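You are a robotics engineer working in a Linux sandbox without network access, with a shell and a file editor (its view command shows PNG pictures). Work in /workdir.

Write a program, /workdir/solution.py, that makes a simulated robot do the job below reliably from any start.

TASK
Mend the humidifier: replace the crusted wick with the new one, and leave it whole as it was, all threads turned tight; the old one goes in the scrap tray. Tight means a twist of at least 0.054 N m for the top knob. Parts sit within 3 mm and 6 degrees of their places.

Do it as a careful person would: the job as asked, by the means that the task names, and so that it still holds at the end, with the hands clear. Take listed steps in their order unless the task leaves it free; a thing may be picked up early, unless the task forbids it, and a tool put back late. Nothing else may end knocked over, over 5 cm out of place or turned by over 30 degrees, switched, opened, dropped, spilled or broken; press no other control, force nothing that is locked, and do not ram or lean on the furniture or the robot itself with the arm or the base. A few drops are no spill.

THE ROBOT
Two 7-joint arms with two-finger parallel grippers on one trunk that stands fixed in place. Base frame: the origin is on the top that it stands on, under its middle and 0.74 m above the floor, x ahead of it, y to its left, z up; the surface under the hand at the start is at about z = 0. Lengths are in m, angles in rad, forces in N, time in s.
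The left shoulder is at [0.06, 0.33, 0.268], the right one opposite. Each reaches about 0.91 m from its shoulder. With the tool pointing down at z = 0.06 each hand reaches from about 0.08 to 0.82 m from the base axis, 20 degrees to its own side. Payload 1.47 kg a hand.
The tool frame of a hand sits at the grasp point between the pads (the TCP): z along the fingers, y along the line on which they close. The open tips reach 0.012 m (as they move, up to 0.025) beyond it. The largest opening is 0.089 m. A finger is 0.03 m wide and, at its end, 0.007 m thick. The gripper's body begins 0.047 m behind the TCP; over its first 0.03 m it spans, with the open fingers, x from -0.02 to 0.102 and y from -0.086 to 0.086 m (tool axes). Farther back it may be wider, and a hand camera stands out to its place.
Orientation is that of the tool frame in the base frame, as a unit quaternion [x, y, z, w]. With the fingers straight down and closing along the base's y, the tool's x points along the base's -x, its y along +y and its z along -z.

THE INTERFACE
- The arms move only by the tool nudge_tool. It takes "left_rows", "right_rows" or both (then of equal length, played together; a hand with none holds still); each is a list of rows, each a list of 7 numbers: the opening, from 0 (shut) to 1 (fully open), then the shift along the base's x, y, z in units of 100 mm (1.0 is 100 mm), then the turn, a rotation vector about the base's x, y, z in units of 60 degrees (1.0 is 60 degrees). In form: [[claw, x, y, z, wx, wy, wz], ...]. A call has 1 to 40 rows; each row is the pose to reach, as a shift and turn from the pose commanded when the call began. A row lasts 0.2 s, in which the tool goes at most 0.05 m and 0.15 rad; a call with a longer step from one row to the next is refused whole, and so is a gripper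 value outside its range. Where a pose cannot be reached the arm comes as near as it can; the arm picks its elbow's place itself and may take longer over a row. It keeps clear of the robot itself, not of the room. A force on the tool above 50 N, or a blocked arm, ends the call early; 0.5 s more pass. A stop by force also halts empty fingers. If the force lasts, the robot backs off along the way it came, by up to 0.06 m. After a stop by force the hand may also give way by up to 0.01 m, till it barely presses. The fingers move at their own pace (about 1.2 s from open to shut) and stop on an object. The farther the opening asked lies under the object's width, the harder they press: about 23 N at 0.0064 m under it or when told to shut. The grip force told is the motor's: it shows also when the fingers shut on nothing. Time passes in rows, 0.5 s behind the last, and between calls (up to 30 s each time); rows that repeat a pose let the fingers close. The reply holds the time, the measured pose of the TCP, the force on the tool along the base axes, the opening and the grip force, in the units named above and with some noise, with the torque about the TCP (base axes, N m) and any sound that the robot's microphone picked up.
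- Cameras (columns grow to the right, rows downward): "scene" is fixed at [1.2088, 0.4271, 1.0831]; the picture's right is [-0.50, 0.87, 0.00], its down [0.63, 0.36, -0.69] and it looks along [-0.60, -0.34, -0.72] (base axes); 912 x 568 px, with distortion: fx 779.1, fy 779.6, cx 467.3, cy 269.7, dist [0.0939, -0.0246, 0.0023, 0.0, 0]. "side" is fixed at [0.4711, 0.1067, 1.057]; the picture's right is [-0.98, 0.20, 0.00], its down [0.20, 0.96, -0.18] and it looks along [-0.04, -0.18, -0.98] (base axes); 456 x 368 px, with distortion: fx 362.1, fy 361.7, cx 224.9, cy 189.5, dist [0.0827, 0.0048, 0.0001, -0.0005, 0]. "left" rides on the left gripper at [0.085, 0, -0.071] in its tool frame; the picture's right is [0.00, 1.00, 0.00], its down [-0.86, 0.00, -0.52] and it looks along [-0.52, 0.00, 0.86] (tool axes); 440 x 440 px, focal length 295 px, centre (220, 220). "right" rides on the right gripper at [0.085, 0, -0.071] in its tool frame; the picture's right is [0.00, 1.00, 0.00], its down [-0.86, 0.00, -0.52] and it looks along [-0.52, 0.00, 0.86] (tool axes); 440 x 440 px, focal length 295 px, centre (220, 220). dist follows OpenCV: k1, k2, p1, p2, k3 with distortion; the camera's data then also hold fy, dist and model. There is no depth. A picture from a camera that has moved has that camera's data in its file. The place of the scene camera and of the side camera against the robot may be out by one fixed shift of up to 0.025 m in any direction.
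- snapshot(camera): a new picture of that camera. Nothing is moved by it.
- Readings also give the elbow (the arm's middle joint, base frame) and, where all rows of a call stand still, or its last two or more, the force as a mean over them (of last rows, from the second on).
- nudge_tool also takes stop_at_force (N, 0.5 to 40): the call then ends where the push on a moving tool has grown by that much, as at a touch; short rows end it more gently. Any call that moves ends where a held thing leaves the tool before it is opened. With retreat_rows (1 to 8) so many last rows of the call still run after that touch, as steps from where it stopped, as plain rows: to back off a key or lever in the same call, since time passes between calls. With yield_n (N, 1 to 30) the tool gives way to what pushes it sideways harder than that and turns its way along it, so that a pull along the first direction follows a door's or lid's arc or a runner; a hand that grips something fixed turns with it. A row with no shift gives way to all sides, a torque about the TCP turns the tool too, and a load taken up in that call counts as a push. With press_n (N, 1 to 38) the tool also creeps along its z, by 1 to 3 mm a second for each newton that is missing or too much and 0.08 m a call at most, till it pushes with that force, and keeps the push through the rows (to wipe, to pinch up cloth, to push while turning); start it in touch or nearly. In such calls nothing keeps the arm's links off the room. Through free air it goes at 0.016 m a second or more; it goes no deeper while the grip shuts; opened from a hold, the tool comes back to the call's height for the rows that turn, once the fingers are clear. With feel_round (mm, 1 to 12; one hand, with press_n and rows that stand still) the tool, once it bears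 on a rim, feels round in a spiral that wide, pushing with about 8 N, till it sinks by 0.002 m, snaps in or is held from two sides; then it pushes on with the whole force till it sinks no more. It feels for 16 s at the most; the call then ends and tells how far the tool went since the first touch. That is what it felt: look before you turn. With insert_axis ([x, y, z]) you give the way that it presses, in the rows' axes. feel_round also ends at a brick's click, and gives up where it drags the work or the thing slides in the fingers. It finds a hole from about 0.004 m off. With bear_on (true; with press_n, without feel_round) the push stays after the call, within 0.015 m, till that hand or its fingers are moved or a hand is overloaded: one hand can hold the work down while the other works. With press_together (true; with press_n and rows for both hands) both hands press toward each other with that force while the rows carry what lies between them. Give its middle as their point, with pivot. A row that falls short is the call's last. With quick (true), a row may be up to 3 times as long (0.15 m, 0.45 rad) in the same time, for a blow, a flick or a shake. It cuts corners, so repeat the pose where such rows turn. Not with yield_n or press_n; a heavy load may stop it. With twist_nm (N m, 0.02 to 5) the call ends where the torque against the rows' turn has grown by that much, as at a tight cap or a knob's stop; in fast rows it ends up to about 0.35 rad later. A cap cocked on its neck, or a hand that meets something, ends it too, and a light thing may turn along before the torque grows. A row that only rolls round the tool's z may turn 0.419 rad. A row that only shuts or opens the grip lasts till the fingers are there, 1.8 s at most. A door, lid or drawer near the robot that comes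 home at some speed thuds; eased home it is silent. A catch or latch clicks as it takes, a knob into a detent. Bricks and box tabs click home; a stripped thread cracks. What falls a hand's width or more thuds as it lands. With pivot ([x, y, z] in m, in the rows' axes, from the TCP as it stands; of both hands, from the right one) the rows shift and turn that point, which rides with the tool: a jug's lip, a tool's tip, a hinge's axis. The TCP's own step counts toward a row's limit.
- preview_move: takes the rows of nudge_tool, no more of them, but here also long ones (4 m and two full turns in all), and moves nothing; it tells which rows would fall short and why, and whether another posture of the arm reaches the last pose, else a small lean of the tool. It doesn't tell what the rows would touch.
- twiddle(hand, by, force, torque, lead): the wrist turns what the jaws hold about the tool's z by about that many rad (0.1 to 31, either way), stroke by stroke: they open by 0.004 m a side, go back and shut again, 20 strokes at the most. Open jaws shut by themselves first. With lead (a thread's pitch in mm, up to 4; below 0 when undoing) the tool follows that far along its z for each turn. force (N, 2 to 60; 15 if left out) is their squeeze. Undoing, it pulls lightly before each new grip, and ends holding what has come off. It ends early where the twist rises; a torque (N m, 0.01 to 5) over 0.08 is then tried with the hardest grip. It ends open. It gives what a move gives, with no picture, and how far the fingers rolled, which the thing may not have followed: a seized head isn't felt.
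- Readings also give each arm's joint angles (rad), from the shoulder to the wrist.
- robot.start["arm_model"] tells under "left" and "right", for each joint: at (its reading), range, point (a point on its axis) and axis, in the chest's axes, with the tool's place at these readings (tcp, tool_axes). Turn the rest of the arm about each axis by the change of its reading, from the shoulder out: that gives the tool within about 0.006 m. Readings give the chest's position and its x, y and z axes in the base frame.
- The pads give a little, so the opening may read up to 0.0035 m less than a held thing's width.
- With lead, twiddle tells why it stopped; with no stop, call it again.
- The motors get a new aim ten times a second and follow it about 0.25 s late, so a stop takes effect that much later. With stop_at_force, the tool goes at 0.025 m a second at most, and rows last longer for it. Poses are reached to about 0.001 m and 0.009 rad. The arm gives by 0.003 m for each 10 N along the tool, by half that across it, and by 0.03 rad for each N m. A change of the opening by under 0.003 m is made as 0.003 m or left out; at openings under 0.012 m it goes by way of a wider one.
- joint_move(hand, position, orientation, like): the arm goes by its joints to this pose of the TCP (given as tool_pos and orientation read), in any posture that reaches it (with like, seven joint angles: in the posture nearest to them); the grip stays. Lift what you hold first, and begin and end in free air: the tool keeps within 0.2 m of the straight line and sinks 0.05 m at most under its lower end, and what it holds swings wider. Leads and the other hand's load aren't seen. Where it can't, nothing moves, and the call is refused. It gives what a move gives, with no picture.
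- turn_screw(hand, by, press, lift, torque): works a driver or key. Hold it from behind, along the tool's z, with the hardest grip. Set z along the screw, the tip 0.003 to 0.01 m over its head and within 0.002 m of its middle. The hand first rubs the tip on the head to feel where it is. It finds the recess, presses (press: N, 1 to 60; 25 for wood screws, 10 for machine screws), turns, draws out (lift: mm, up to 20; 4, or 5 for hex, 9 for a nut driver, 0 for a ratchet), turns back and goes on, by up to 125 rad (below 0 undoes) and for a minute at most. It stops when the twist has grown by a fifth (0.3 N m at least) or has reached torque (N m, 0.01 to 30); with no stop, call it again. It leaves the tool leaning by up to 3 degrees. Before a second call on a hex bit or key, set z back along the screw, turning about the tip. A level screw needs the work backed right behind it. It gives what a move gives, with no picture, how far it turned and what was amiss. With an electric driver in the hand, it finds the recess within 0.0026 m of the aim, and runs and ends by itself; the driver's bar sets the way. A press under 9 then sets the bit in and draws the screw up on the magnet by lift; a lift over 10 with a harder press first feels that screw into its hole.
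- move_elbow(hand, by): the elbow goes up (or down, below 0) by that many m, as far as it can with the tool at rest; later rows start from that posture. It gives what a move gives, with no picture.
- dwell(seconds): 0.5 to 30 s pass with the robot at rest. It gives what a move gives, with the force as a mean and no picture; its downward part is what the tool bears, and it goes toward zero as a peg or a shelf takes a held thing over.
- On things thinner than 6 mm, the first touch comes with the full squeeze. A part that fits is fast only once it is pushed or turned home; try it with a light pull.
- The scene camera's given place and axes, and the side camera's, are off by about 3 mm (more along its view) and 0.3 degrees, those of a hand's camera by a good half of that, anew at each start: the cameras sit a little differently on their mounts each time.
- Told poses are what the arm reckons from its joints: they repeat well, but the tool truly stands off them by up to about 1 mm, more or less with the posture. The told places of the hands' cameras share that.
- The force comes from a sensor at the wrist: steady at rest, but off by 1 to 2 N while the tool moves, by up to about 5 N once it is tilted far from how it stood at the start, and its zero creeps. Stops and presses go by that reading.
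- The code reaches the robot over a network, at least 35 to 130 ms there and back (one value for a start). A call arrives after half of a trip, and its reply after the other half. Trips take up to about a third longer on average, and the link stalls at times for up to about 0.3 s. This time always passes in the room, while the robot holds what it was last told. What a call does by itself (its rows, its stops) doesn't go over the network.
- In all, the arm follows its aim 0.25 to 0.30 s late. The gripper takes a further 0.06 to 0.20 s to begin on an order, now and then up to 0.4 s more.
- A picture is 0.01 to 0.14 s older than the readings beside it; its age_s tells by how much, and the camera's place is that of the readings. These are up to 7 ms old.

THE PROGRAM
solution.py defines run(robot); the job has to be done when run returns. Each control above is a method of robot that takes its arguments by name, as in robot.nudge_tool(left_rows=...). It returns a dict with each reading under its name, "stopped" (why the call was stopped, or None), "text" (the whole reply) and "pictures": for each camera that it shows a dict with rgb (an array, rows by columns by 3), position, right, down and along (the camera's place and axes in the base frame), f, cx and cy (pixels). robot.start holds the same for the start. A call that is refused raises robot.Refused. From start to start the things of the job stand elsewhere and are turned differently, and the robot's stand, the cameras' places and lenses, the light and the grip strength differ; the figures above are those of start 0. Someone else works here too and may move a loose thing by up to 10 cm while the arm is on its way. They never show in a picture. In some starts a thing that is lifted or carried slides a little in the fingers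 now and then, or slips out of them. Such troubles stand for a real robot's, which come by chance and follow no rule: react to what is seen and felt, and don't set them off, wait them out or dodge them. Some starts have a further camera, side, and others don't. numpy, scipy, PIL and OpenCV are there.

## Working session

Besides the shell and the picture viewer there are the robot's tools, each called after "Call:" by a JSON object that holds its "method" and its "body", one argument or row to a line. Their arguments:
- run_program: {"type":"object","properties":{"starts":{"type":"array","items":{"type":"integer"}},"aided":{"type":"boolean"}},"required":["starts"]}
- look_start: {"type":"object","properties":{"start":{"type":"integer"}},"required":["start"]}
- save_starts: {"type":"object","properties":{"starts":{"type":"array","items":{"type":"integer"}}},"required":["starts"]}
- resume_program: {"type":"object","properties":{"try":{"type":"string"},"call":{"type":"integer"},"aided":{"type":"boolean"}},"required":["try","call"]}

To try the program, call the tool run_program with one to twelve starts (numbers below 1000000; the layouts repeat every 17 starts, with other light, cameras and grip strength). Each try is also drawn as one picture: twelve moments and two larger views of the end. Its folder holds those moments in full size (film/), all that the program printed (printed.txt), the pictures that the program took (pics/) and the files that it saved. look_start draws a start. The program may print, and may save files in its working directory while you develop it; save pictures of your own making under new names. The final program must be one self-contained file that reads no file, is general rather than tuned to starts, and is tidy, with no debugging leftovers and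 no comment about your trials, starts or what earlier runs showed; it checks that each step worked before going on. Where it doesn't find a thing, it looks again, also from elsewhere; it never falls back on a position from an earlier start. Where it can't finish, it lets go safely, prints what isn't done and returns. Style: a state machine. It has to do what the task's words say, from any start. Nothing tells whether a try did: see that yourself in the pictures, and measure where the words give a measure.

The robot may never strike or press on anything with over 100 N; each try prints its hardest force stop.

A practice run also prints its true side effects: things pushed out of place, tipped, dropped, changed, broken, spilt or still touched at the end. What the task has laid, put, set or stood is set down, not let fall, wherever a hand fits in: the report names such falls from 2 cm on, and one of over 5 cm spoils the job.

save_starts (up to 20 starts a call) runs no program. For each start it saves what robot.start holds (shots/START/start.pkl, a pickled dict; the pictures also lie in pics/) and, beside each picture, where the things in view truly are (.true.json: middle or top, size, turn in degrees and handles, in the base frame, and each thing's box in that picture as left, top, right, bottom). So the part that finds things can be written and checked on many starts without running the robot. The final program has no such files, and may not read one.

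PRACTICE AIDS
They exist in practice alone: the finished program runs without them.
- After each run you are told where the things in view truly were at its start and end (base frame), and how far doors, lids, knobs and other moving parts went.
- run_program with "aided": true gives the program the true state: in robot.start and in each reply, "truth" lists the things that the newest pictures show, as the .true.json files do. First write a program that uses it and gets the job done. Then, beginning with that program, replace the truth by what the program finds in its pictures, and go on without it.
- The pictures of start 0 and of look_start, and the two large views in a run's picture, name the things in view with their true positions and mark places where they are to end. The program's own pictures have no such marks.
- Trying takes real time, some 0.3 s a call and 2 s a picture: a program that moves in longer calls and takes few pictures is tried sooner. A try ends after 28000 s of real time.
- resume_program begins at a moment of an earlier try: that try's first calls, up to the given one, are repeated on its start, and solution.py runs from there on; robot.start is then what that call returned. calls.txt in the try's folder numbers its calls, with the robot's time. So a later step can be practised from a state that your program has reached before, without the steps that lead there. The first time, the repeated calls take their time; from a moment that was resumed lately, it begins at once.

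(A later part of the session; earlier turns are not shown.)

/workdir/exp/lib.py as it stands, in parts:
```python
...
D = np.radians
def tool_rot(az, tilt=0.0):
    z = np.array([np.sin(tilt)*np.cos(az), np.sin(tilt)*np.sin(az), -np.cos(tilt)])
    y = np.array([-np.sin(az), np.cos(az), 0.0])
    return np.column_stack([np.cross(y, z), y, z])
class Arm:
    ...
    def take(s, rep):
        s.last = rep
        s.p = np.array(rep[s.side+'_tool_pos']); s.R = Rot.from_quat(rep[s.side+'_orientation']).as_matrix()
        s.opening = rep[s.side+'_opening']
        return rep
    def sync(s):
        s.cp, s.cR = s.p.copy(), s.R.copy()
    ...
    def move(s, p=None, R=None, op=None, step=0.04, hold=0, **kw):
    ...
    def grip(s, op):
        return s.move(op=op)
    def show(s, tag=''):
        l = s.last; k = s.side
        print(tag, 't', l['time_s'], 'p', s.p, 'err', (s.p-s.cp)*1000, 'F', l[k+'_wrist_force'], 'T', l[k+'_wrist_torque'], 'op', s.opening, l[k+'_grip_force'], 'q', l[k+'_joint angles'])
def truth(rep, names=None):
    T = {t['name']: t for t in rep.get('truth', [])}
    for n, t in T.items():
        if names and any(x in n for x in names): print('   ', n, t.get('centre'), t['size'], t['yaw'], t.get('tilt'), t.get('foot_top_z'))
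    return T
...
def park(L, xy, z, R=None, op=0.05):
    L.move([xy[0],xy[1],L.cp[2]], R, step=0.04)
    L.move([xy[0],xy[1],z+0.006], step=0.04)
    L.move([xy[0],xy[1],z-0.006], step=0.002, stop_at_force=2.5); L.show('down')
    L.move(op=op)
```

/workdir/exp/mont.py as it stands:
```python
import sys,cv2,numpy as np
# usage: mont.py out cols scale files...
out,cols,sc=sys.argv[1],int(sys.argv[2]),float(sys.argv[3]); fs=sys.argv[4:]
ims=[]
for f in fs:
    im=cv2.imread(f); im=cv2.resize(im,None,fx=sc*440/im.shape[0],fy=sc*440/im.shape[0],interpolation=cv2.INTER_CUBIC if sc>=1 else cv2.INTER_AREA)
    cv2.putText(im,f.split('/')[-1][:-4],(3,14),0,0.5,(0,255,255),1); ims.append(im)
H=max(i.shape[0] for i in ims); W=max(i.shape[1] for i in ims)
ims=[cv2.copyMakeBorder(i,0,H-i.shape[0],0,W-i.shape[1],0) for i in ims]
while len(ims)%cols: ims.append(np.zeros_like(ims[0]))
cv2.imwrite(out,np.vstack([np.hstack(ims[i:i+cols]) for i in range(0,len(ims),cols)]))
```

```bash
cd /workdir; cut -c1-200 runs/005_start0/printed.txt; ls runs/005_start0/pics/*.png | tail -18
```

```text
 t 213.1 p [0.479  0.0029 0.2358] err [0. 0. 0.] F [0.1, -0.2, 0.0] T [0.02, 0.01, 0.0] op 0.0276 22.9 q [1.251, 0.232, -0.653, 1.785, 0.162, 1.159, 3.04]
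 t 215.9 p [0.4793 0.0025 0.2359] err [0. 0. 0.] F [0.0, -0.3, 0.0] T [0.03, 0.0, 0.0] op 0.0276 22.6 q [0.824, 0.199, -0.169, 1.778, 0.021, 1.159, -1.346]
az 65.7546963452175
 t 221.0 p [0.5001 0.1205 0.2499] err [ 0.1  0.5 -0.1] F [-0.1, -0.4, 0.0] T [0.05, -0.02, -0.01] op 0.0276 22.8 q [-0.756, 1.152, 1.888, 1.834, -1.082, 1.74, -2.738]
 t 223.7 p [ 0.3759 -0.0038  0.3569] err [-0.0818  0.2182  0.5423] F [0.6, 0.1, 0.8] T [-0.08, 0.09, 0.07] op 0.0888 0.0 q [0.922, -0.613, -0.241, 2.702, -0.75, 0.023, -2.541]
STOPPED stopped in row 5 (left hand): the force on the tool changed by as much as was asked; the commanded pose now lies on the row's line, as far along as the tool got
down t 233.1 p [0.5998 0.0899 0.0357] err [0. 0. 0.] F [-0.1, -0.3, 0.5] T [0.04, 0.0, 0.01] op 0.0276 22.7 q [-0.492, 1.316, 1.375, 1.62, -1.321, 1.37, -2.065]
    top knob [0.6, 0.09, 0.018] [0.028, 0.028, 0.018] -8.0 0 [0.009, 0.028]
defl t 241.1 p [0.4803 0.0021 0.1795] err [0.6 0.1 0.5] F [0.0, -0.1, 0.3] T [0.0, 0.0, 0.0] op 0.024 22.6 q [-0.443, 1.072, 1.614, 1.777, -1.073, 1.517, -1.813]
 t 242.4 p [0.4796 0.0021 0.2201] err [-0.1  0.1  0.1] F [0.1, -0.2, -0.2] T [0.03, 0.01, 0.0] op 0.024 22.6 q [-0.435, 1.035, 1.674, 1.712, -1.028, 1.592, -1.833]
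    humidifier water bowl [0.48, 0.002, 0.094] [0.124, 0.124, 0.169] 178.0 0 [0.009, 0.178]
    air deflector [0.479, 0.002, 0.198] [0.08, 0.08, 0.017] 178.0 0 [0.189, 0.207]
STOPPED stopped in row 5 (left hand): the force on the tool changed by as much as was asked; the commanded pose now lies on the row's line, as far along as the tool got
down t 247.6 p [0.6803 0.0503 0.0396] err [0. 0. 0.] F [-0.3, -0.1, 0.3] T [-0.01, -0.05, 0.0] op 0.024 23.4 q [-0.143, 1.368, 1.286, 1.068, -1.258, 1.428, -2.272]
    air deflector [0.68, 0.051, 0.018] [0.08, 0.08, 0.017] 178.0 0 [0.009, 0.026]
hous t 256.1 p [0.4793 0.002  0.1614] err [-0.4  0.  -0.1] F [0.0, -0.4, 0.1] T [0.05, -0.01, 0.0] op 0.0279 22.8 q [-0.447, 1.063, 1.573, 1.808, -1.077, 1.463, -1.812]
 t 257.4 p [0.4797 0.0024 0.1905] err [0.  0.4 0.5] F [0.0, -0.3, -0.8] T [0.04, -0.01, 0.0] op 0.0279 22.9 q [-0.449, 1.026, 1.609, 1.768, -1.031, 1.504, -1.831]
    humidifier water bowl [0.48, 0.002, 0.094] [0.124, 0.124, 0.169] 178.0 0 [0.009, 0.178]
    humidifier housing [0.48, 0.002, 0.123] [0.124, 0.124, 0.11] 178.0 0 [0.068, 0.178]
 t 259.5 p [0.479  0.0021 0.3149] err [-0.7  0.1 -0.1] F [0.1, 0.0, -0.9] T [0.0, 0.0, 0.0] op 0.0279 22.8 q [-0.377, 0.881, 1.714, 1.496, -0.887, 1.733, -1.918]
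    humidifier water bowl [0.48, 0.002, 0.094] [0.124, 0.124, 0.169] 178.0 0 [0.009, 0.178]
    humidifier housing [0.479, 0.002, 0.248] [0.124, 0.124, 0.11] 178.0 0 [0.193, 0.303]
STOPPED stopped in row 6 (left hand): the force on the tool changed by as much as was asked; the commanded pose now lies on the row's line, as far along as the tool got
down t 265.1 p [0.62   0.2496 0.1222] err [0. 0. 0.] F [-0.1, -0.1, 0.2] T [-0.01, -0.05, 0.01] op 0.0279 22.8 q [-0.86, 1.22, 1.541, 1.696, -1.229, 1.503, -2.327]
    humidifier housing [0.62, 0.25, 0.055] [0.124, 0.124, 0.11] 178.0 0 [0.0, 0.11]
 t 273.0 p [0.4248 0.0486 0.1837] err [-0.4457  0.9074  0.4362] F [0.0, -0.4, 0.0] T [0.04, -0.03, 0.01] op 0.0888 0.1 q [-1.077, 1.236, 1.845, 2.552, -1.642, 1.049, -2.19]
    humidifier water bowl [0.48, 0.002, 0.094] [0.124, 0.124, 0.169] 178.0 0 [0.009, 0.178]
    new wick [0.264, -0.163, 0.039] [0.054, 0.054, 0.06] 168.0 0 [0.009, 0.069]
    wick retainer [0.48, 0.002, 0.085] [0.058, 0.058, 0.015] 178.0 0 [0.077, 0.092]
    fan cartridge [0.479, 0.003, 0.104] [0.076, 0.078, 0.024] 178.0 0 [0.092, 0.116]
    fan spacer [0.48, 0.002, 0.124] [0.02, 0.02, 0.016] 178.0 0 [0.116, 0.132]
    humidifier housing [0.62, 0.25, 0.055] [0.124, 0.124, 0.11] 178.0 0 [0.0, 0.11]
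    air deflector [0.68, 0.051, 0.018] [0.08, 0.08, 0.017] 178.0 0 [0.009, 0.026]
    top knob [0.6, 0.09, 0.018] [0.028, 0.028, 0.018] -8.0 0 [0.009, 0.028]
    crusted wick [0.48, 0.002, 0.047] [0.054, 0.054, 0.06] 178.0 0 [0.017, 0.077]
    scrap None [0.124, 0.104] -180.0 None None
    humidifier project board [0.488, -0.029, 0.005] [0.6, 0.33, 0.009] -180.0 0 [0.0, 0.009]
    scrap tray [0.283, 0.055, 0.02] [0.13, 0.11, 0.022] -180.0 0 [0.009, 0.031]
    humidifier leaflet [0.617, -0.32, 0.133] [0.42, 0.193, 0.265] -177.0 0 [0.0, 0.265]
 t 274.5 p [0.4381 0.0736 0.1544] err [-0.6531  0.678   0.7386] F [0.2, -0.3, -0.1] T [0.01, -0.02, -0.01] op 0.0888 0.1 q [-1.34, 1.496, 1.48, 2.628, -1.983, 0.562, -2.688]
    humidifier water bowl [0.48, 0.002, 0.094] [0.124, 0.124, 0.169] 178.0 0 [0.009, 0.178]
    new wick [0.264, -0.163, 0.039] [0.054, 0.054, 0.06] 168.0 0 [0.009, 0.069]
    wick retainer [0.48, 0.002, 0.085] [0.058, 0.058, 0.015] 178.0 0 [0.077, 0.092]
    fan cartridge [0.479, 0.003, 0.104] [0.076, 0.078, 0.024] 178.0 0 [0.092, 0.116]
    fan spacer [0.48, 0.002, 0.124] [0.02, 0.02, 0.016] 178.0 0 [0.116, 0.132]
    humidifier housing [0.62, 0.25, 0.055] [0.124, 0.124, 0.11] 178.0 0 [0.0, 0.11]
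    air deflector [0.68, 0.051, 0.018] [0.08, 0.08, 0.017] 178.0 0 [0.009, 0.026]
    top knob [0.6, 0.09, 0.018] [0.028, 0.028, 0.018] -8.0 0 [0.009, 0.028]
    crusted wick [0.48, 0.002, 0.047] [0.054, 0.054, 0.06] 178.0 0 [0.017, 0.077]
    scrap None [0.124, 0.104] -180.0 None None
    humidifier project board [0.488, -0.029, 0.005] [0.6, 0.33, 0.009] -180.0 0 [0.0, 0.009]
    scrap tray [0.283, 0.055, 0.02] [0.13, 0.11, 0.022] -180.0 0 [0.009, 0.031]
    humidifier leaflet [0.617, -0.32, 0.133] [0.42, 0.193, 0.265] -177.0 0 [0.0, 0.265]
runs/005_start0/pics/050_right.png
runs/005_start0/pics/051_left.png
runs/005_start0/pics/059_left.png
runs/005_start0/pics/063_left.png
runs/005_start0/pics/066_left.png
runs/005_start0/pics/068_left.png
runs/005_start0/pics/075_left.png
runs/005_start0/pics/078_left.png
runs/005_start0/pics/081_left.png
runs/005_start0/pics/083_left.png
runs/005_start0/pics/085_left.png
runs/005_start0/pics/092_left.png
runs/005_start0/pics/095_left.png
runs/005_start0/pics/097_left.png
runs/005_start0/pics/099_left.png
```

```bash
cd /workdir; P=runs/005_start0/pics; python3 exp/mont.py tmp/a.png 2 1.8 $P/050_right.png $P/095_left.png $P/097_left.png $P/099_left.png; python3 exp/mont.py tmp/b.png 4 1 $P/051_left.png $P/059_left.png $P/063_left.png $P/066_left.png $P/075_left.png $P/078_left.png $P/081_left.png $P/085_left.png
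```

```text
(no output)
```

View /workdir/tmp/a.png

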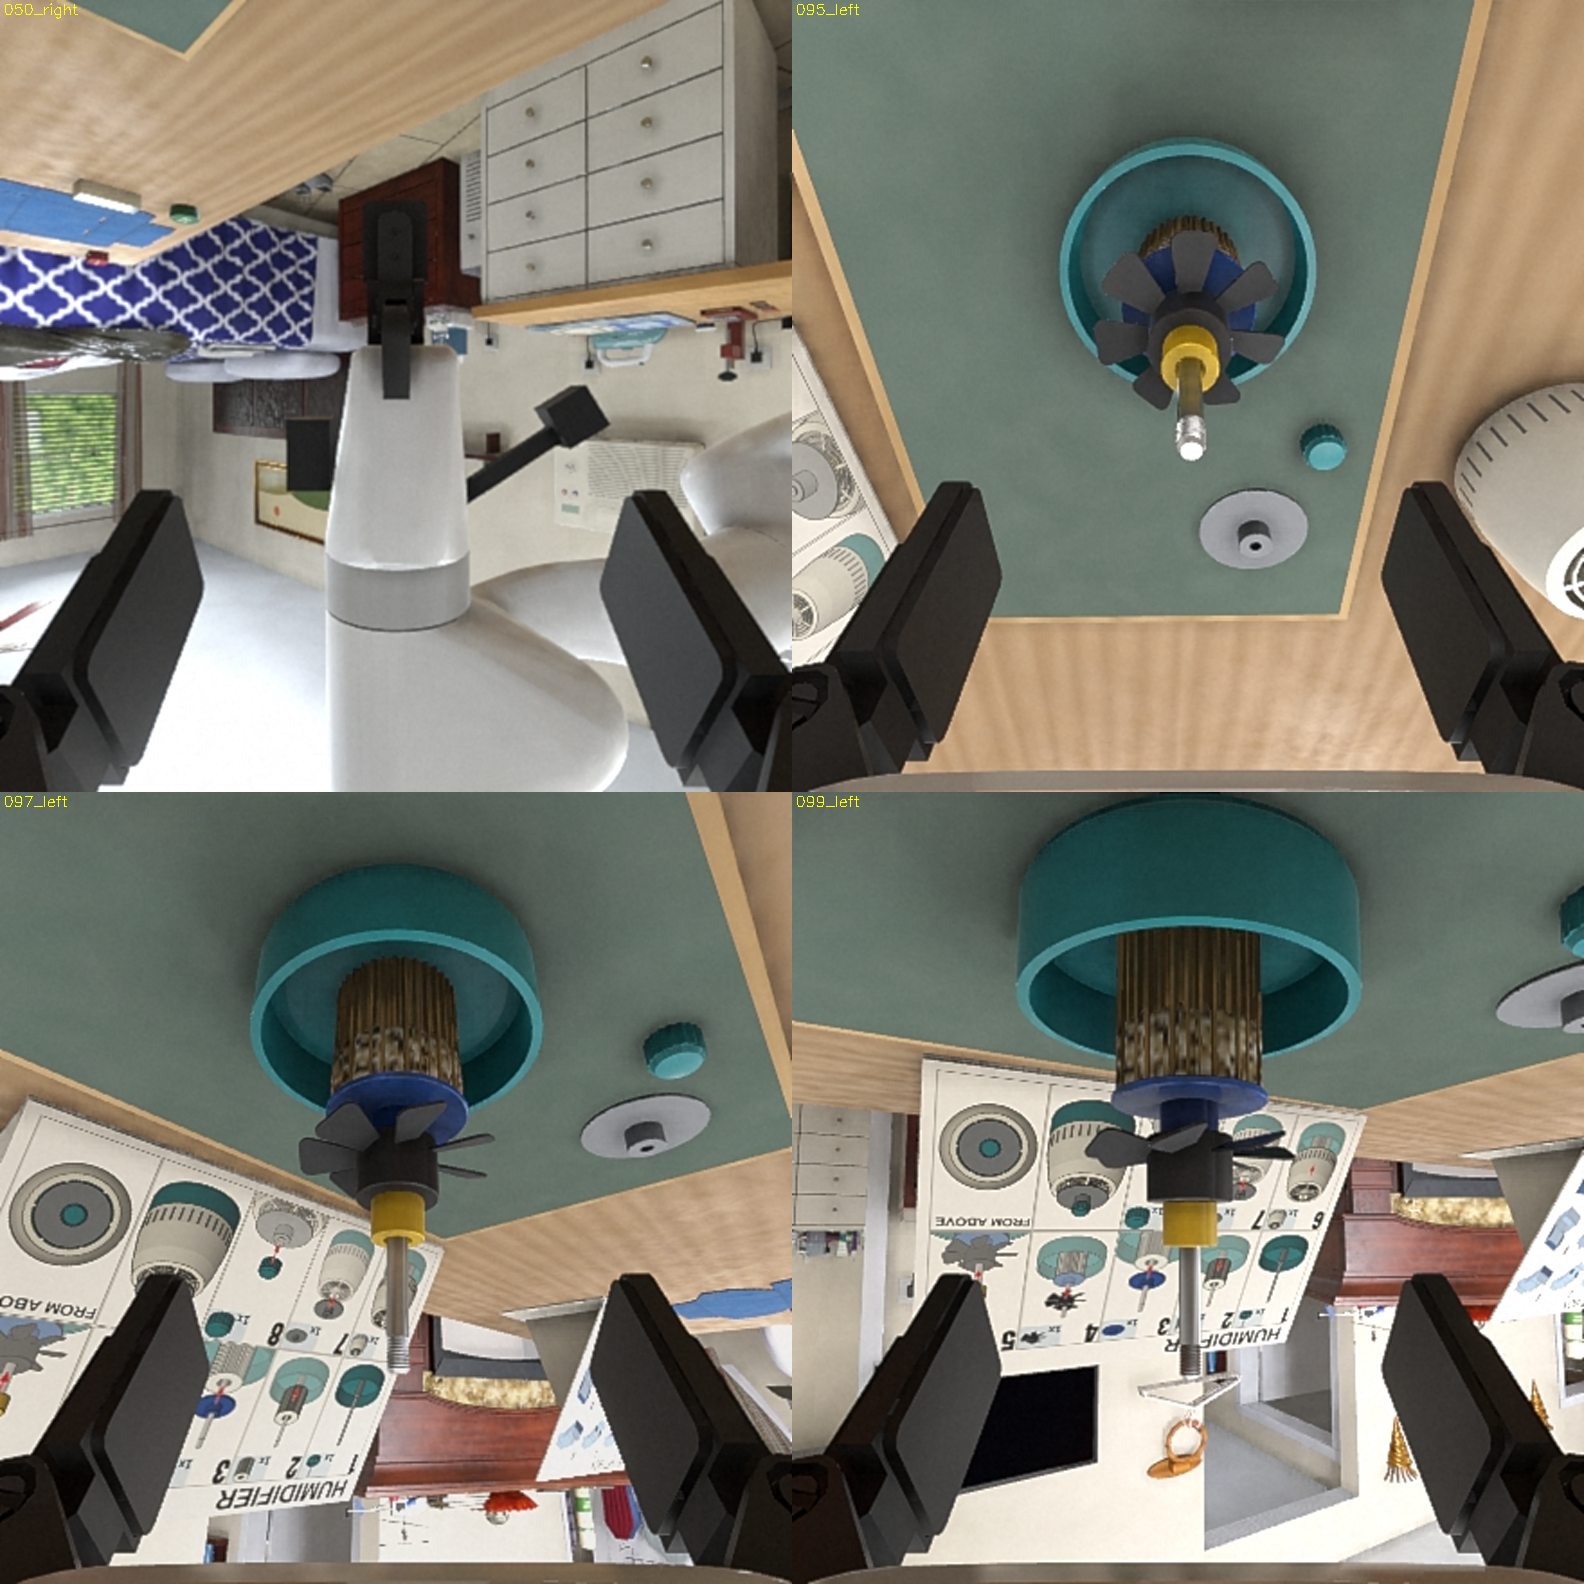

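View /workdir/tmp/b.png

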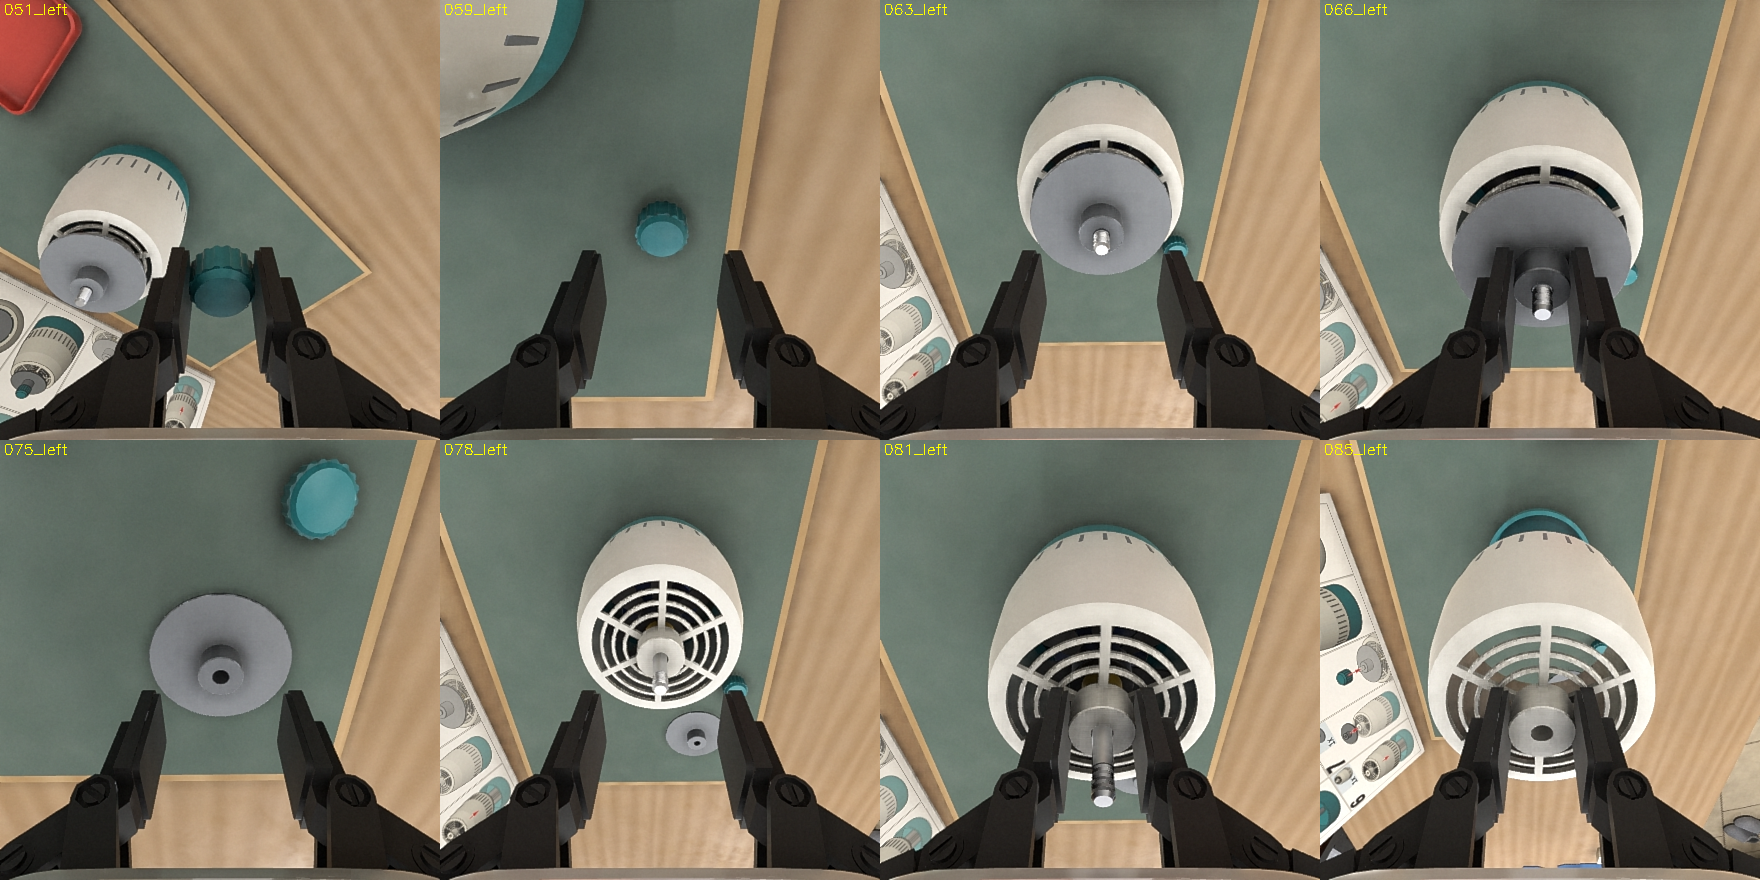

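```bash
cd /workdir
python3 - <<'EOF'
import pickle,cv2,numpy as np
from scipy.spatial.transform import Rotation as Rot
np.set_printoptions(precision=2,suppress=True)
ims=[]
for s in range(17):
    d=pickle.load(open(f'shots/{s}/start.pkl','rb'))
    p=d['pictures']['left']; R=Rot.from_quat(d['left_orientation']).as_matrix()
    off=R.T@(p['position']-np.array(d['left_tool_pos']))
    C=R.T@np.column_stack([p['right'],p['down'],p['along']])
    g=p['rgb'].astype(float).max(2)
    m=(g<70)
    # finger tip top row
    def tip(sl):
        r=np.where(m[240:330,sl].sum(1)>4)[0]
        return 240+r[0] if len(r) else -1
    print(s,(off-[0.085,0,-0.071])*1000,np.degrees(np.arctan2(-C[0,2],C[2,2])).round(2),np.degrees(C[1,2]).round(2),tip(slice(60,125)),tip(slice(315,380)))
    if s<8: ims.append(np.vstack([p['rgb'][250:440,0:150],p['rgb'][250:440,290:440]]))
cv2.imwrite('tmp/a.png',cv2.resize(np.hstack(ims),None,fx=1.5,fy=1.5)[:,:,::-1])
EOF
```

```text
0 [1.7  0.03 0.5 ] 31.09 0.11 240 268
1 [1.5 0.9 0.4] 31.12 -0.01 242 273
2 [-1.  -0.7  0.7] 31.19 -0.17 271 271
3 [-1.44 -0.17  0.43] 31.07 -0.09 267 268
4 [-0.04 -1.67  0.53] 31.06 -0.08 273 273
5 [0.8 1.  0.8] 31.16 0.02 241 272
6 [ 1.  -1.6  0.6] 31.16 -0.06 269 269
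7 [1.7  0.13 0.2 ] 31.08 0.09 245 270
8 [-1.    0.93  0.4 ] 31.1 -0.02 269 268
9 [-0.9  1.1  0.4] 31.21 0.02 269 257
10 [0.5  2.03 0.4 ] 31.1 0.05 273 273
11 [-0.3  1.8  0.7] 31.04 0.05 250 268
12 [0.8 1.  0.3] 31.16 0.0 240 264
13 [1.1 1.7 0.5] 31.14 -0.01 268 268
14 [-0.04 -1.27  0.53] 31.11 0.05 251 266
15 [2.   0.03 0.1 ] 31.08 -0.01 246 269
16 [-1.3   0.74  0.4 ] 31.13 -0.04 260 268
```

View /workdir/tmp/a.png

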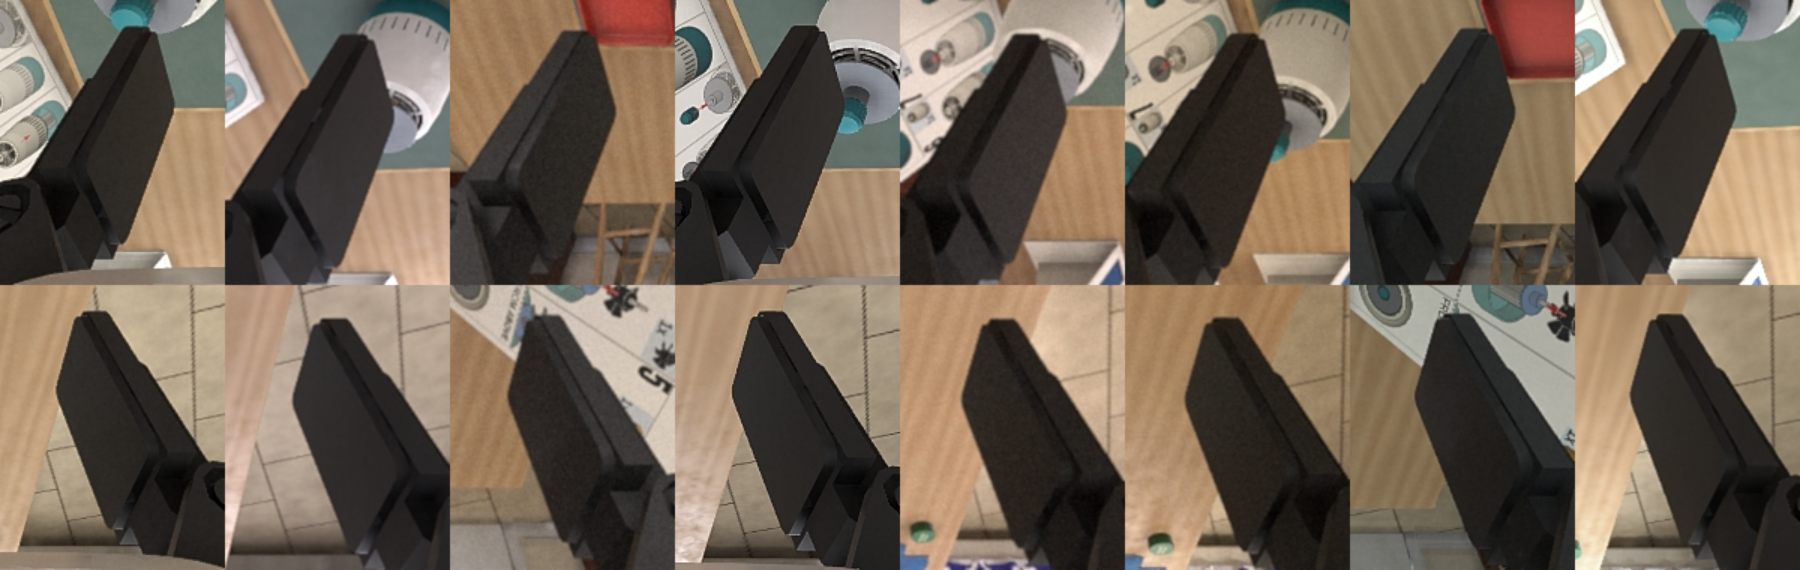

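```bash
cd /workdir; tail -3 runs/005_start0/calls.txt; cat >> exp/lib.py <<'EOF'
def tipz(w): return 0.012+np.sqrt(0.055**2-(0.0355-(0.0889-w)/2)**2)-0.042
def grasp(xy, zlow, w, az, tilt, fwd=0.003):
    R = tool_rot(az, tilt)
    K = np.array([xy[0]-fwd*np.cos(az), xy[1]-fwd*np.sin(az), zlow])
    return K-R@np.array([0.015,0,tipz(w)]), R
def preview(A, poses):
    rows=[[A.claw,*((np.array(p)-A.cp)*10).tolist(),*(Rot.from_matrix(R@A.cR.T).as_rotvec()/(np.pi/3)).tolist()] for p,R in poses]
    rep=A.r.preview_move(**{A.side+'_rows':rows}); return rep
def snap(robot, cam='left', names=None):
    rep=robot.snapshot(camera=cam); truth(rep,names); return rep
EOF
cat > exp/e4.py <<'EOF'
def run(robot):
    L, R = Arm(robot,'left'), Arm(robot,'right')
    c = np.array([0.4797,0.0021]); az=D(-15); T=D(40)
    L.move([0.42,0.05,0.24],tool_rot(az,D(20)))
    L.move([*c,0.22],tool_rot(0),op=0.04); L.show()
    rep=L.take(robot.move_elbow(hand='left',by=0.3)); L.sync(); L.show('elbow'); print(rep['left_elbow'])
    for a in (-60,-30,-15,20,90):
        for xy in ((0.283,0.055),(0.264,-0.163),(0.45,0.3)):
            rep=preview(L,[([*xy,0.2],tool_rot(D(a),T)),([*xy,0.07],tool_rot(D(a),T))]); print(a,xy,rep['text'][:330], list(rep.keys()) if a==-60 else '')
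    L.move([*c,0.22],tool_rot(0))
    L.move([*c,0.1435],step=0.02); snap(robot); L.grip(0); L.show('spacer'); snap(robot)
    L.move([*c,0.215],step=0.02); snap(robot,names=['spacer'])
    L.move([0.60,-0.04,0.215]); park(L,[0.61,-0.05],0.009+0.0275,op=0.04)
    L.move(L.cp+[0,0,0.04]); snap(robot,names=['spacer']); L.move(L.cp+[0,0,0.16])
    for name,zlow,w,z0,spot,fwd in (('fan',0.104,0.03,0.092,(0.50,0.2),0.003),('retainer',0.081,0.02,0.077,(0.5,0.32),0.003),('crusted',0.055,0.054,0.017,(0.47,0.26),0.006)):
        p,Rm=grasp(c,zlow,w,az,T,fwd)
        L.move([p[0]-0.03,p[1]+0.008,0.22],Rm,op=w+0.016); L.show(name)
        L.move([p[0]-0.03,p[1]+0.008,p[2]+0.035]); snap(robot)
        L.move(p,step=0.015); L.show(); snap(robot); L.grip(0); L.show('grip'); snap(robot,names=[name,'bowl'])
        L.move(p+[0,0,0.184-z0],step=0.02); L.show(); snap(robot,names=[name,'bowl'])
        if name=='crusted': break
        park(L,np.array(spot)+p[:2]-c,p[2]-z0,op=w+0.016)
        L.move(L.cp+[-0.02,0.005,0.04]); snap(robot,names=[name]); L.move(L.cp+[0,0,0.16])
    L.move(L.cp+[-0.03,0.008,0.0]); snap(robot); snap(robot,'scene')
EOF
cat exp/lib.py exp/e4.py > solution.py
```

```text
80 273.1 s snapshot
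81 274.5 s nudge_tool
82 274.6 s snapshot
```

Call:
{"method": "resume_program", "body": {
  "try": "005_start0",
  "call": 81,
  "aided": true
}}

```text
start 0: the program ran to its end; ended at 353 s after 77 calls; force stops 0; side effects: hu old wick is still touched; picture: runs/006_start0/film.png
truly, at the start (base frame, m): humidifier water bowl middle [0.479, 0.002, 0.094], turned 177.0 degrees; new wick middle [0.264, -0.163, 0.039], turned 168.0 degrees; wick retainer middle [0.479, 0.002, 0.085], turned 177.0 degrees; fan cartridge middle [0.479, 0.002, 0.104], turned 177.0 degrees; humidifier housing middle [0.479, 0.002, 0.094], turned 177.0 degrees; air deflector middle [0.479, 0.002, 0.157], turned 177.0 degrees; top knob middle [0.479, 0.002, 0.176], turned 177.0 degrees; scrap top [0.283, 0.055, 0.013], turned -180.0 degrees; scrap tray middle [0.283, 0.055, 0.02], turned -180.0 degrees; humidifier project board middle [0.488, -0.029, 0.005], turned -180.0 degrees; humidifier leaflet middle [0.617, -0.32, 0.133], turned -177.0 degrees
truly, at the end (base frame, m): humidifier water bowl middle [0.479, 0.002, 0.094], turned 178.0 degrees; new wick middle [0.264, -0.163, 0.039], turned 168.0 degrees; wick retainer middle [0.501, 0.32, 0.008], turned 179.0 degrees; fan cartridge middle [0.499, 0.2, 0.012], turned 178.0 degrees; fan spacer middle [0.61, -0.05, 0.017], turned 178.0 degrees; humidifier housing middle [0.62, 0.251, 0.055], turned 178.0 degrees; air deflector middle [0.68, 0.051, 0.018], turned 178.0 degrees; top knob middle [0.6, 0.09, 0.018], turned -8.0 degrees; crusted wick middle [0.449, 0.011, 0.214], turned 178.0 degrees; scrap top [0.283, 0.055, 0.013], turned -180.0 degrees; humidifier project board middle [0.488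, -0.029, 0.005], turned -180.0 degrees; scrap tray middle [0.283, 0.055, 0.02], turned -180.0 degrees; humidifier leaflet middle [0.617, -0.32, 0.133], turned -177.0 degrees
 0.6146  1.4401 -0.6   ] F [-0.2, -0.5, -0.1] T [0.04, -0.05, 0.03] op 0.0363 0.0 q [1.232, -0.194, -0.501, 2.456, -1.115, 0.422, -1.744]
 t 326.3 p [0.472  0.0038 0.1098] err [-0.3854 -0.2599  0.0148] F [-0.1, -0.4, 0.0] T [0.04, -0.03, 0.03] op 0.0363 0.1 q [1.201, 0.222, -0.583, 2.311, -1.627, 0.14, -1.15]
grip t 327.8 p [0.4721 0.0039 0.1098] err [-0.2854 -0.1599  0.0148] F [0.0, -0.4, -0.1] T [0.03, -0.06, 0.02] op 0.0213 22.8 q [1.201, 0.223, -0.583, 2.311, -1.628, 0.14, -1.15]
    humidifier water bowl [0.48, 0.002, 0.094] [0.124, 0.124, 0.169] 178.0 0 [0.009, 0.178]
    wick retainer [0.479, 0.002, 0.085] [0.058, 0.058, 0.015] 178.0 0 [0.077, 0.092]
 t 329.8 p [0.4719 0.0044 0.2166] err [-0.4854  0.3401 -0.1852] F [-0.1, -0.2, -0.6] T [0.01, -0.06, 0.0] op 0.0213 22.8 q [1.201, -0.087, -0.513, 2.375, -1.049, 0.356, -1.81]
    humidifier water bowl [0.479, 0.002, 0.094] [0.124, 0.124, 0.169] 178.0 0 [0.009, 0.178]
    wick retainer [0.479, 0.003, 0.189] [0.058, 0.058, 0.015] 179.0 0 [0.182, 0.197]
STOPPED stopped in row 4 (left hand): the force on the tool changed by as much as was asked; the commanded pose now lies on the row's line, as far along as the tool got
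down t 335.8 p [0.4933 0.3216 0.0356] err [0. 0. 0.] F [-0.3, -0.4, 0.4] T [0.04, -0.07, 0.04] op 0.0213 23.2 q [0.586, 0.59, -0.85, 2.704, -0.784, -0.929, -2.635]
    wick retainer [0.501, 0.32, 0.008] [0.058, 0.058, 0.015] 179.0 0 [0.0, 0.015]
crusted t 343.4 p [0.4408 0.0139 0.2194] err [-0.5728  1.5687 -0.6   ] F [-0.2, -0.3, -0.2] T [0.02, -0.05, 0.02] op 0.0696 0.1 q [0.829, -0.18, -0.112, 2.473, -1.005, 0.361, -1.82]
 t 346.9 p [0.4708 0.0057 0.0806] err [-0.5728  1.3687 -0.8594] F [-0.2, -0.4, 0.1] T [0.04, -0.03, 0.03] op 0.0696 0.1 q [0.726, 0.264, -0.082, 2.285, -1.841, 0.236, -0.979]
grip t 348.9 p [0.4706 0.0056 0.0811] err [-0.7728  1.2687 -0.3594] F [-0.2, -0.3, 0.1] T [0.02, -0.04, 0.02] op 0.0513 22.4 q [0.726, 0.262, -0.082, 2.286, -1.841, 0.236, -0.979]
    humidifier water bowl [0.479, 0.002, 0.094] [0.124, 0.124, 0.169] 178.0 0 [0.009, 0.178]
    crusted wick [0.48, 0.003, 0.047] [0.054, 0.054, 0.06] 178.0 0 [0.017, 0.077]
 t 351.4 p [0.4701 0.005  0.2484] err [-1.2728  0.6687 -0.0594] F [0.1, -0.2, -0.5] T [0.02, -0.02, 0.01] op 0.0513 22.3 q [0.756, -0.145, -0.054, 2.372, -0.845, 0.384, -1.993]
    humidifier water bowl [0.479, 0.002, 0.094] [0.124, 0.124, 0.169] 178.0 0 [0.009, 0.178]
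    crusted wick [0.479, 0.003, 0.214] [0.054, 0.054, 0.06] 178.0 0 [0.184, 0.245]
```

```bash
cd /workdir; cut -c1-400 runs/006_start0/printed.txt | grep -v ^STOPPED; ls runs/006_start0/pics/*.png | tail -22 | xargs -n1 basename | tr '\n' ' '
```

```text
 t 281.5 p [0.4798 0.0024 0.2189] err [ 0.1  0.3 -1.1] F [-0.2, -0.3, 0.0] T [0.03, -0.03, 0.0] op 0.0405 0.0 q [-0.445, 0.986, 1.637, 1.721, -0.979, 1.545, -1.85]
elbow t 283.2 p [0.4797 0.002  0.2199] err [0. 0. 0.] F [0.0, -0.4, 0.1] T [0.06, 0.01, 0.0] op 0.0405 0.1 q [-0.033, 0.293, 0.782, 1.791, -0.222, 1.15, -2.32]
[0.181, 0.2969, 0.538]
-60 (0.283, 0.055) every row is in reach ['stopped', 'text', 'every row is in reach', 'truth', 'pictures']
-60 (0.264, -0.163) every row is in reach ['stopped', 'text', 'every row is in reach', 'truth', 'pictures']
-60 (0.45, 0.3) left hand would fall short: row 1, 2 (row 1: joint 2, 7 at its end (1 is at the shoulder); short by 0.045 m and 0.192 rad; another posture of the arm reaches the last pose) ['stopped', 'text', 'left hand would fall short', 'truth', 'pictures']
-30 (0.283, 0.055) every row is in reach 
-30 (0.264, -0.163) every row is in reach 
-30 (0.45, 0.3) every row is in reach 
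-15 (0.283, 0.055) every row is in reach 
-15 (0.264, -0.163) every row is in reach 
-15 (0.45, 0.3) every row is in reach 
20 (0.283, 0.055) every row is in reach 
20 (0.264, -0.163) left hand would fall short: row 1, 2 (row 1: the arm would meet the other arm; short by 0.111 m and 0.314 rad; another posture of the arm reaches the last pose) 
20 (0.45, 0.3) every row is in reach 
90 (0.283, 0.055) every row is in reach 
90 (0.264, -0.163) left hand would fall short: row 1, 2 (row 1: the arm would meet the other arm; short by 0.115 m and 0.716 rad; another posture of the arm reaches the last pose) 
90 (0.45, 0.3) every row is in reach 
spacer t 288.3 p [0.4796 0.0023 0.1429] err [-0.1  0.2 -0.6] F [0.1, -0.3, 0.3] T [0.04, 0.02, 0.0] op 0.0201 23.3 q [-0.005, 0.389, 0.74, 1.908, -0.314, 0.963, -2.267]
    fan spacer [0.48, 0.002, 0.196] [0.02, 0.02, 0.016] 178.0 0 [0.188, 0.204]
down t 295.2 p [ 0.6105 -0.05    0.0358] err [0. 0. 0.] F [0.0, -0.2, 0.7] T [0.03, 0.0, 0.0] op 0.0201 22.8 q [0.258, 1.0, 0.559, 1.215, -0.531, 1.07, -2.286]
    fan spacer [0.61, -0.05, 0.017] [0.02, 0.02, 0.016] 178.0 0 [0.009, 0.025]
fan t 301.8 p [0.4417 0.0127 0.22  ] err [-0.8865  0.6939  0.    ] F [0.0, -0.3, -0.1] T [0.02, -0.02, 0.01] op 0.0459 0.1 q [-0.047, -0.257, 0.747, 2.52, -0.66, 0.216, -2.054]
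 t 305.1 p [0.4721 0.0048 0.1333] err [-0.4865  0.7939  0.7628] F [-0.1, -0.6, 0.0] T [0.06, -0.04, 0.05] op 0.0459 0.1 q [-0.449, 0.279, 1.152, 2.344, -1.641, 0.471, -1.328]
grip t 306.4 p [0.4721 0.0047 0.1327] err [-0.4865  0.6939  0.1628] F [0.0, -1.2, 0.0] T [0.04, -0.04, 0.04] op 0.0312 22.9 q [-0.447, 0.281, 1.15, 2.342, -1.644, 0.473, -1.326]
    humidifier water bowl [0.48, 0.002, 0.094] [0.124, 0.124, 0.169] 178.0 0 [0.009, 0.178]
    fan cartridge [0.479, 0.003, 0.104] [0.076, 0.078, 0.024] 178.0 0 [0.092, 0.116]
 t 308.9 p [0.4728 0.0038 0.2242] err [ 0.2135 -0.2061 -0.3372] F [-0.1, -0.4, -0.5] T [0.04, -0.03, 0.03] op 0.0312 23.0 q [-0.316, -0.182, 0.983, 2.419, -0.637, 0.227, -2.108]
    humidifier water bowl [0.48, 0.002, 0.094] [0.124, 0.124, 0.169] 178.0 0 [0.009, 0.178]
    fan cartridge [0.479, 0.002, 0.196] [0.076, 0.078, 0.024] 178.0 0 [0.184, 0.208]
    fan spacer [0.61, -0.05, 0.017] [0.02, 0.02, 0.016] 178.0 0 [0.009, 0.025]
down t 315.8 p [0.4925 0.2018 0.0409] err [0. 0. 0.] F [-0.1, -0.2, 0.1] T [0.04, -0.03, 0.03] op 0.0312 22.8 q [2.025, -0.675, -1.922, 2.536, -2.405, 0.503, -1.262]
    fan cartridge [0.499, 0.2, 0.012] [0.076, 0.078, 0.024] 178.0 0 [0.0, 0.024]
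    fan spacer [0.61, -0.05, 0.017] [0.02, 0.02, 0.016] 178.0 0 [0.009, 0.025]
retainer t 323.0 p [0.443  0.0135 0.2194] err [ 0.6146  1.4401 -0.6   ] F [-0.2, -0.5, -0.1] T [0.04, -0.05, 0.03] op 0.0363 0.0 q [1.232, -0.194, -0.501, 2.456, -1.115, 0.422, -1.744]
 t 326.3 p [0.472  0.0038 0.1098] err [-0.3854 -0.2599  0.0148] F [-0.1, -0.4, 0.0] T [0.04, -0.03, 0.03] op 0.0363 0.1 q [1.201, 0.222, -0.583, 2.311, -1.627, 0.14, -1.15]
grip t 327.8 p [0.4721 0.0039 0.1098] err [-0.2854 -0.1599  0.0148] F [0.0, -0.4, -0.1] T [0.03, -0.06, 0.02] op 0.0213 22.8 q [1.201, 0.223, -0.583, 2.311, -1.628, 0.14, -1.15]
    humidifier water bowl [0.48, 0.002, 0.094] [0.124, 0.124, 0.169] 178.0 0 [0.009, 0.178]
    wick retainer [0.479, 0.002, 0.085] [0.058, 0.058, 0.015] 178.0 0 [0.077, 0.092]
 t 329.8 p [0.4719 0.0044 0.2166] err [-0.4854  0.3401 -0.1852] F [-0.1, -0.2, -0.6] T [0.01, -0.06, 0.0] op 0.0213 22.8 q [1.201, -0.087, -0.513, 2.375, -1.049, 0.356, -1.81]
    humidifier water bowl [0.479, 0.002, 0.094] [0.124, 0.124, 0.169] 178.0 0 [0.009, 0.178]
    wick retainer [0.479, 0.003, 0.189] [0.058, 0.058, 0.015] 179.0 0 [0.182, 0.197]
down t 335.8 p [0.4933 0.3216 0.0356] err [0. 0. 0.] F [-0.3, -0.4, 0.4] T [0.04, -0.07, 0.04] op 0.0213 23.2 q [0.586, 0.59, -0.85, 2.704, -0.784, -0.929, -2.635]
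    wick retainer [0.501, 0.32, 0.008] [0.058, 0.058, 0.015] 179.0 0 [0.0, 0.015]
crusted t 343.4 p [0.4408 0.0139 0.2194] err [-0.5728  1.5687 -0.6   ] F [-0.2, -0.3, -0.2] T [0.02, -0.05, 0.02] op 0.0696 0.1 q [0.829, -0.18, -0.112, 2.473, -1.005, 0.361, -1.82]
 t 346.9 p [0.4708 0.0057 0.0806] err [-0.5728  1.3687 -0.8594] F [-0.2, -0.4, 0.1] T [0.04, -0.03, 0.03] op 0.0696 0.1 q [0.726, 0.264, -0.082, 2.285, -1.841, 0.236, -0.979]
grip t 348.9 p [0.4706 0.0056 0.0811] err [-0.7728  1.2687 -0.3594] F [-0.2, -0.3, 0.1] T [0.02, -0.04, 0.02] op 0.0513 22.4 q [0.726, 0.262, -0.082, 2.286, -1.841, 0.236, -0.979]
    humidifier water bowl [0.479, 0.002, 0.094] [0.124, 0.124, 0.169] 178.0 0 [0.009, 0.178]
    crusted wick [0.48, 0.003, 0.047] [0.054, 0.054, 0.06] 178.0 0 [0.017, 0.077]
 t 351.4 p [0.4701 0.005  0.2484] err [-1.2728  0.6687 -0.0594] F [0.1, -0.2, -0.5] T [0.02, -0.02, 0.01] op 0.0513 22.3 q [0.756, -0.145, -0.054, 2.372, -0.845, 0.384, -1.993]
    humidifier water bowl [0.479, 0.002, 0.094] [0.124, 0.124, 0.169] 178.0 0 [0.009, 0.178]
    crusted wick [0.479, 0.003, 0.214] [0.054, 0.054, 0.06] 178.0 0 [0.184, 0.245]
121_left.png 123_left.png 125_left.png 133_left.png 137_left.png 139_left.png 141_left.png 143_left.png 150_left.png 154_left.png 156_left.png 159_left.png 161_left.png 167_left.png 172_left.png 174_left.png 176_left.png 178_left.png 180_left.png 181_scene.png 
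```

```bash
cd /workdir; P=runs/006_start0/pics; python3 exp/mont.py tmp/a.png 4 1.1 $P/{123,125,133,139,141,143,150,154,159,161,167,172,174,176,178,180}_left.png
awk 'NR>81' runs/006_start0/calls.txt | awk '{printf "%s:%s%s ", $1,$2,substr($4,1,1)}'
```

```text
82:280.1n 83:281.5n 84:283.2m 85:283.2p 86:283.3p 87:283.4p 88:283.5p 89:283.6p 90:283.6p 91:283.7p 92:283.8p 93:283.9p 94:284.0p 95:284.1p 96:284.1p 97:284.2p 98:284.3p 99:284.4p 100:285.2n 101:286.8n 102:286.9s 103:288.3n 104:288.4s 105:289.8n 106:289.9s 107:291.3n 108:292.1n 109:293.7n 110:295.2n 111:296.4n 112:297.6n 113:297.7s 114:299.9n 115:301.8n 116:303.6n 117:303.7s 118:305.1n 119:305.2s 120:306.4n 121:306.5s 122:308.9n 123:309.0s 124:310.6n 125:314.1n 126:315.8n 127:317.4n 128:318.4n 129:318.5s 130:320.6n 131:323.0n 132:324.0n 133:324.1s 134:326.3n 135:326.4s 136:327.8n 137:327.9s 138:329.8n 139:329.9s 140:332.9n 141:334.5n 142:335.8n 143:337.8n 144:338.8n 145:338.9s 146:340.4n 147:343.4n 148:345.4n 149:345.5s 150:346.9n 151:347.0s 152:348.9n 153:349.0s 154:351.4n 155:351.5s 156:352.3n 157:352.4s 158:352.5s 
```

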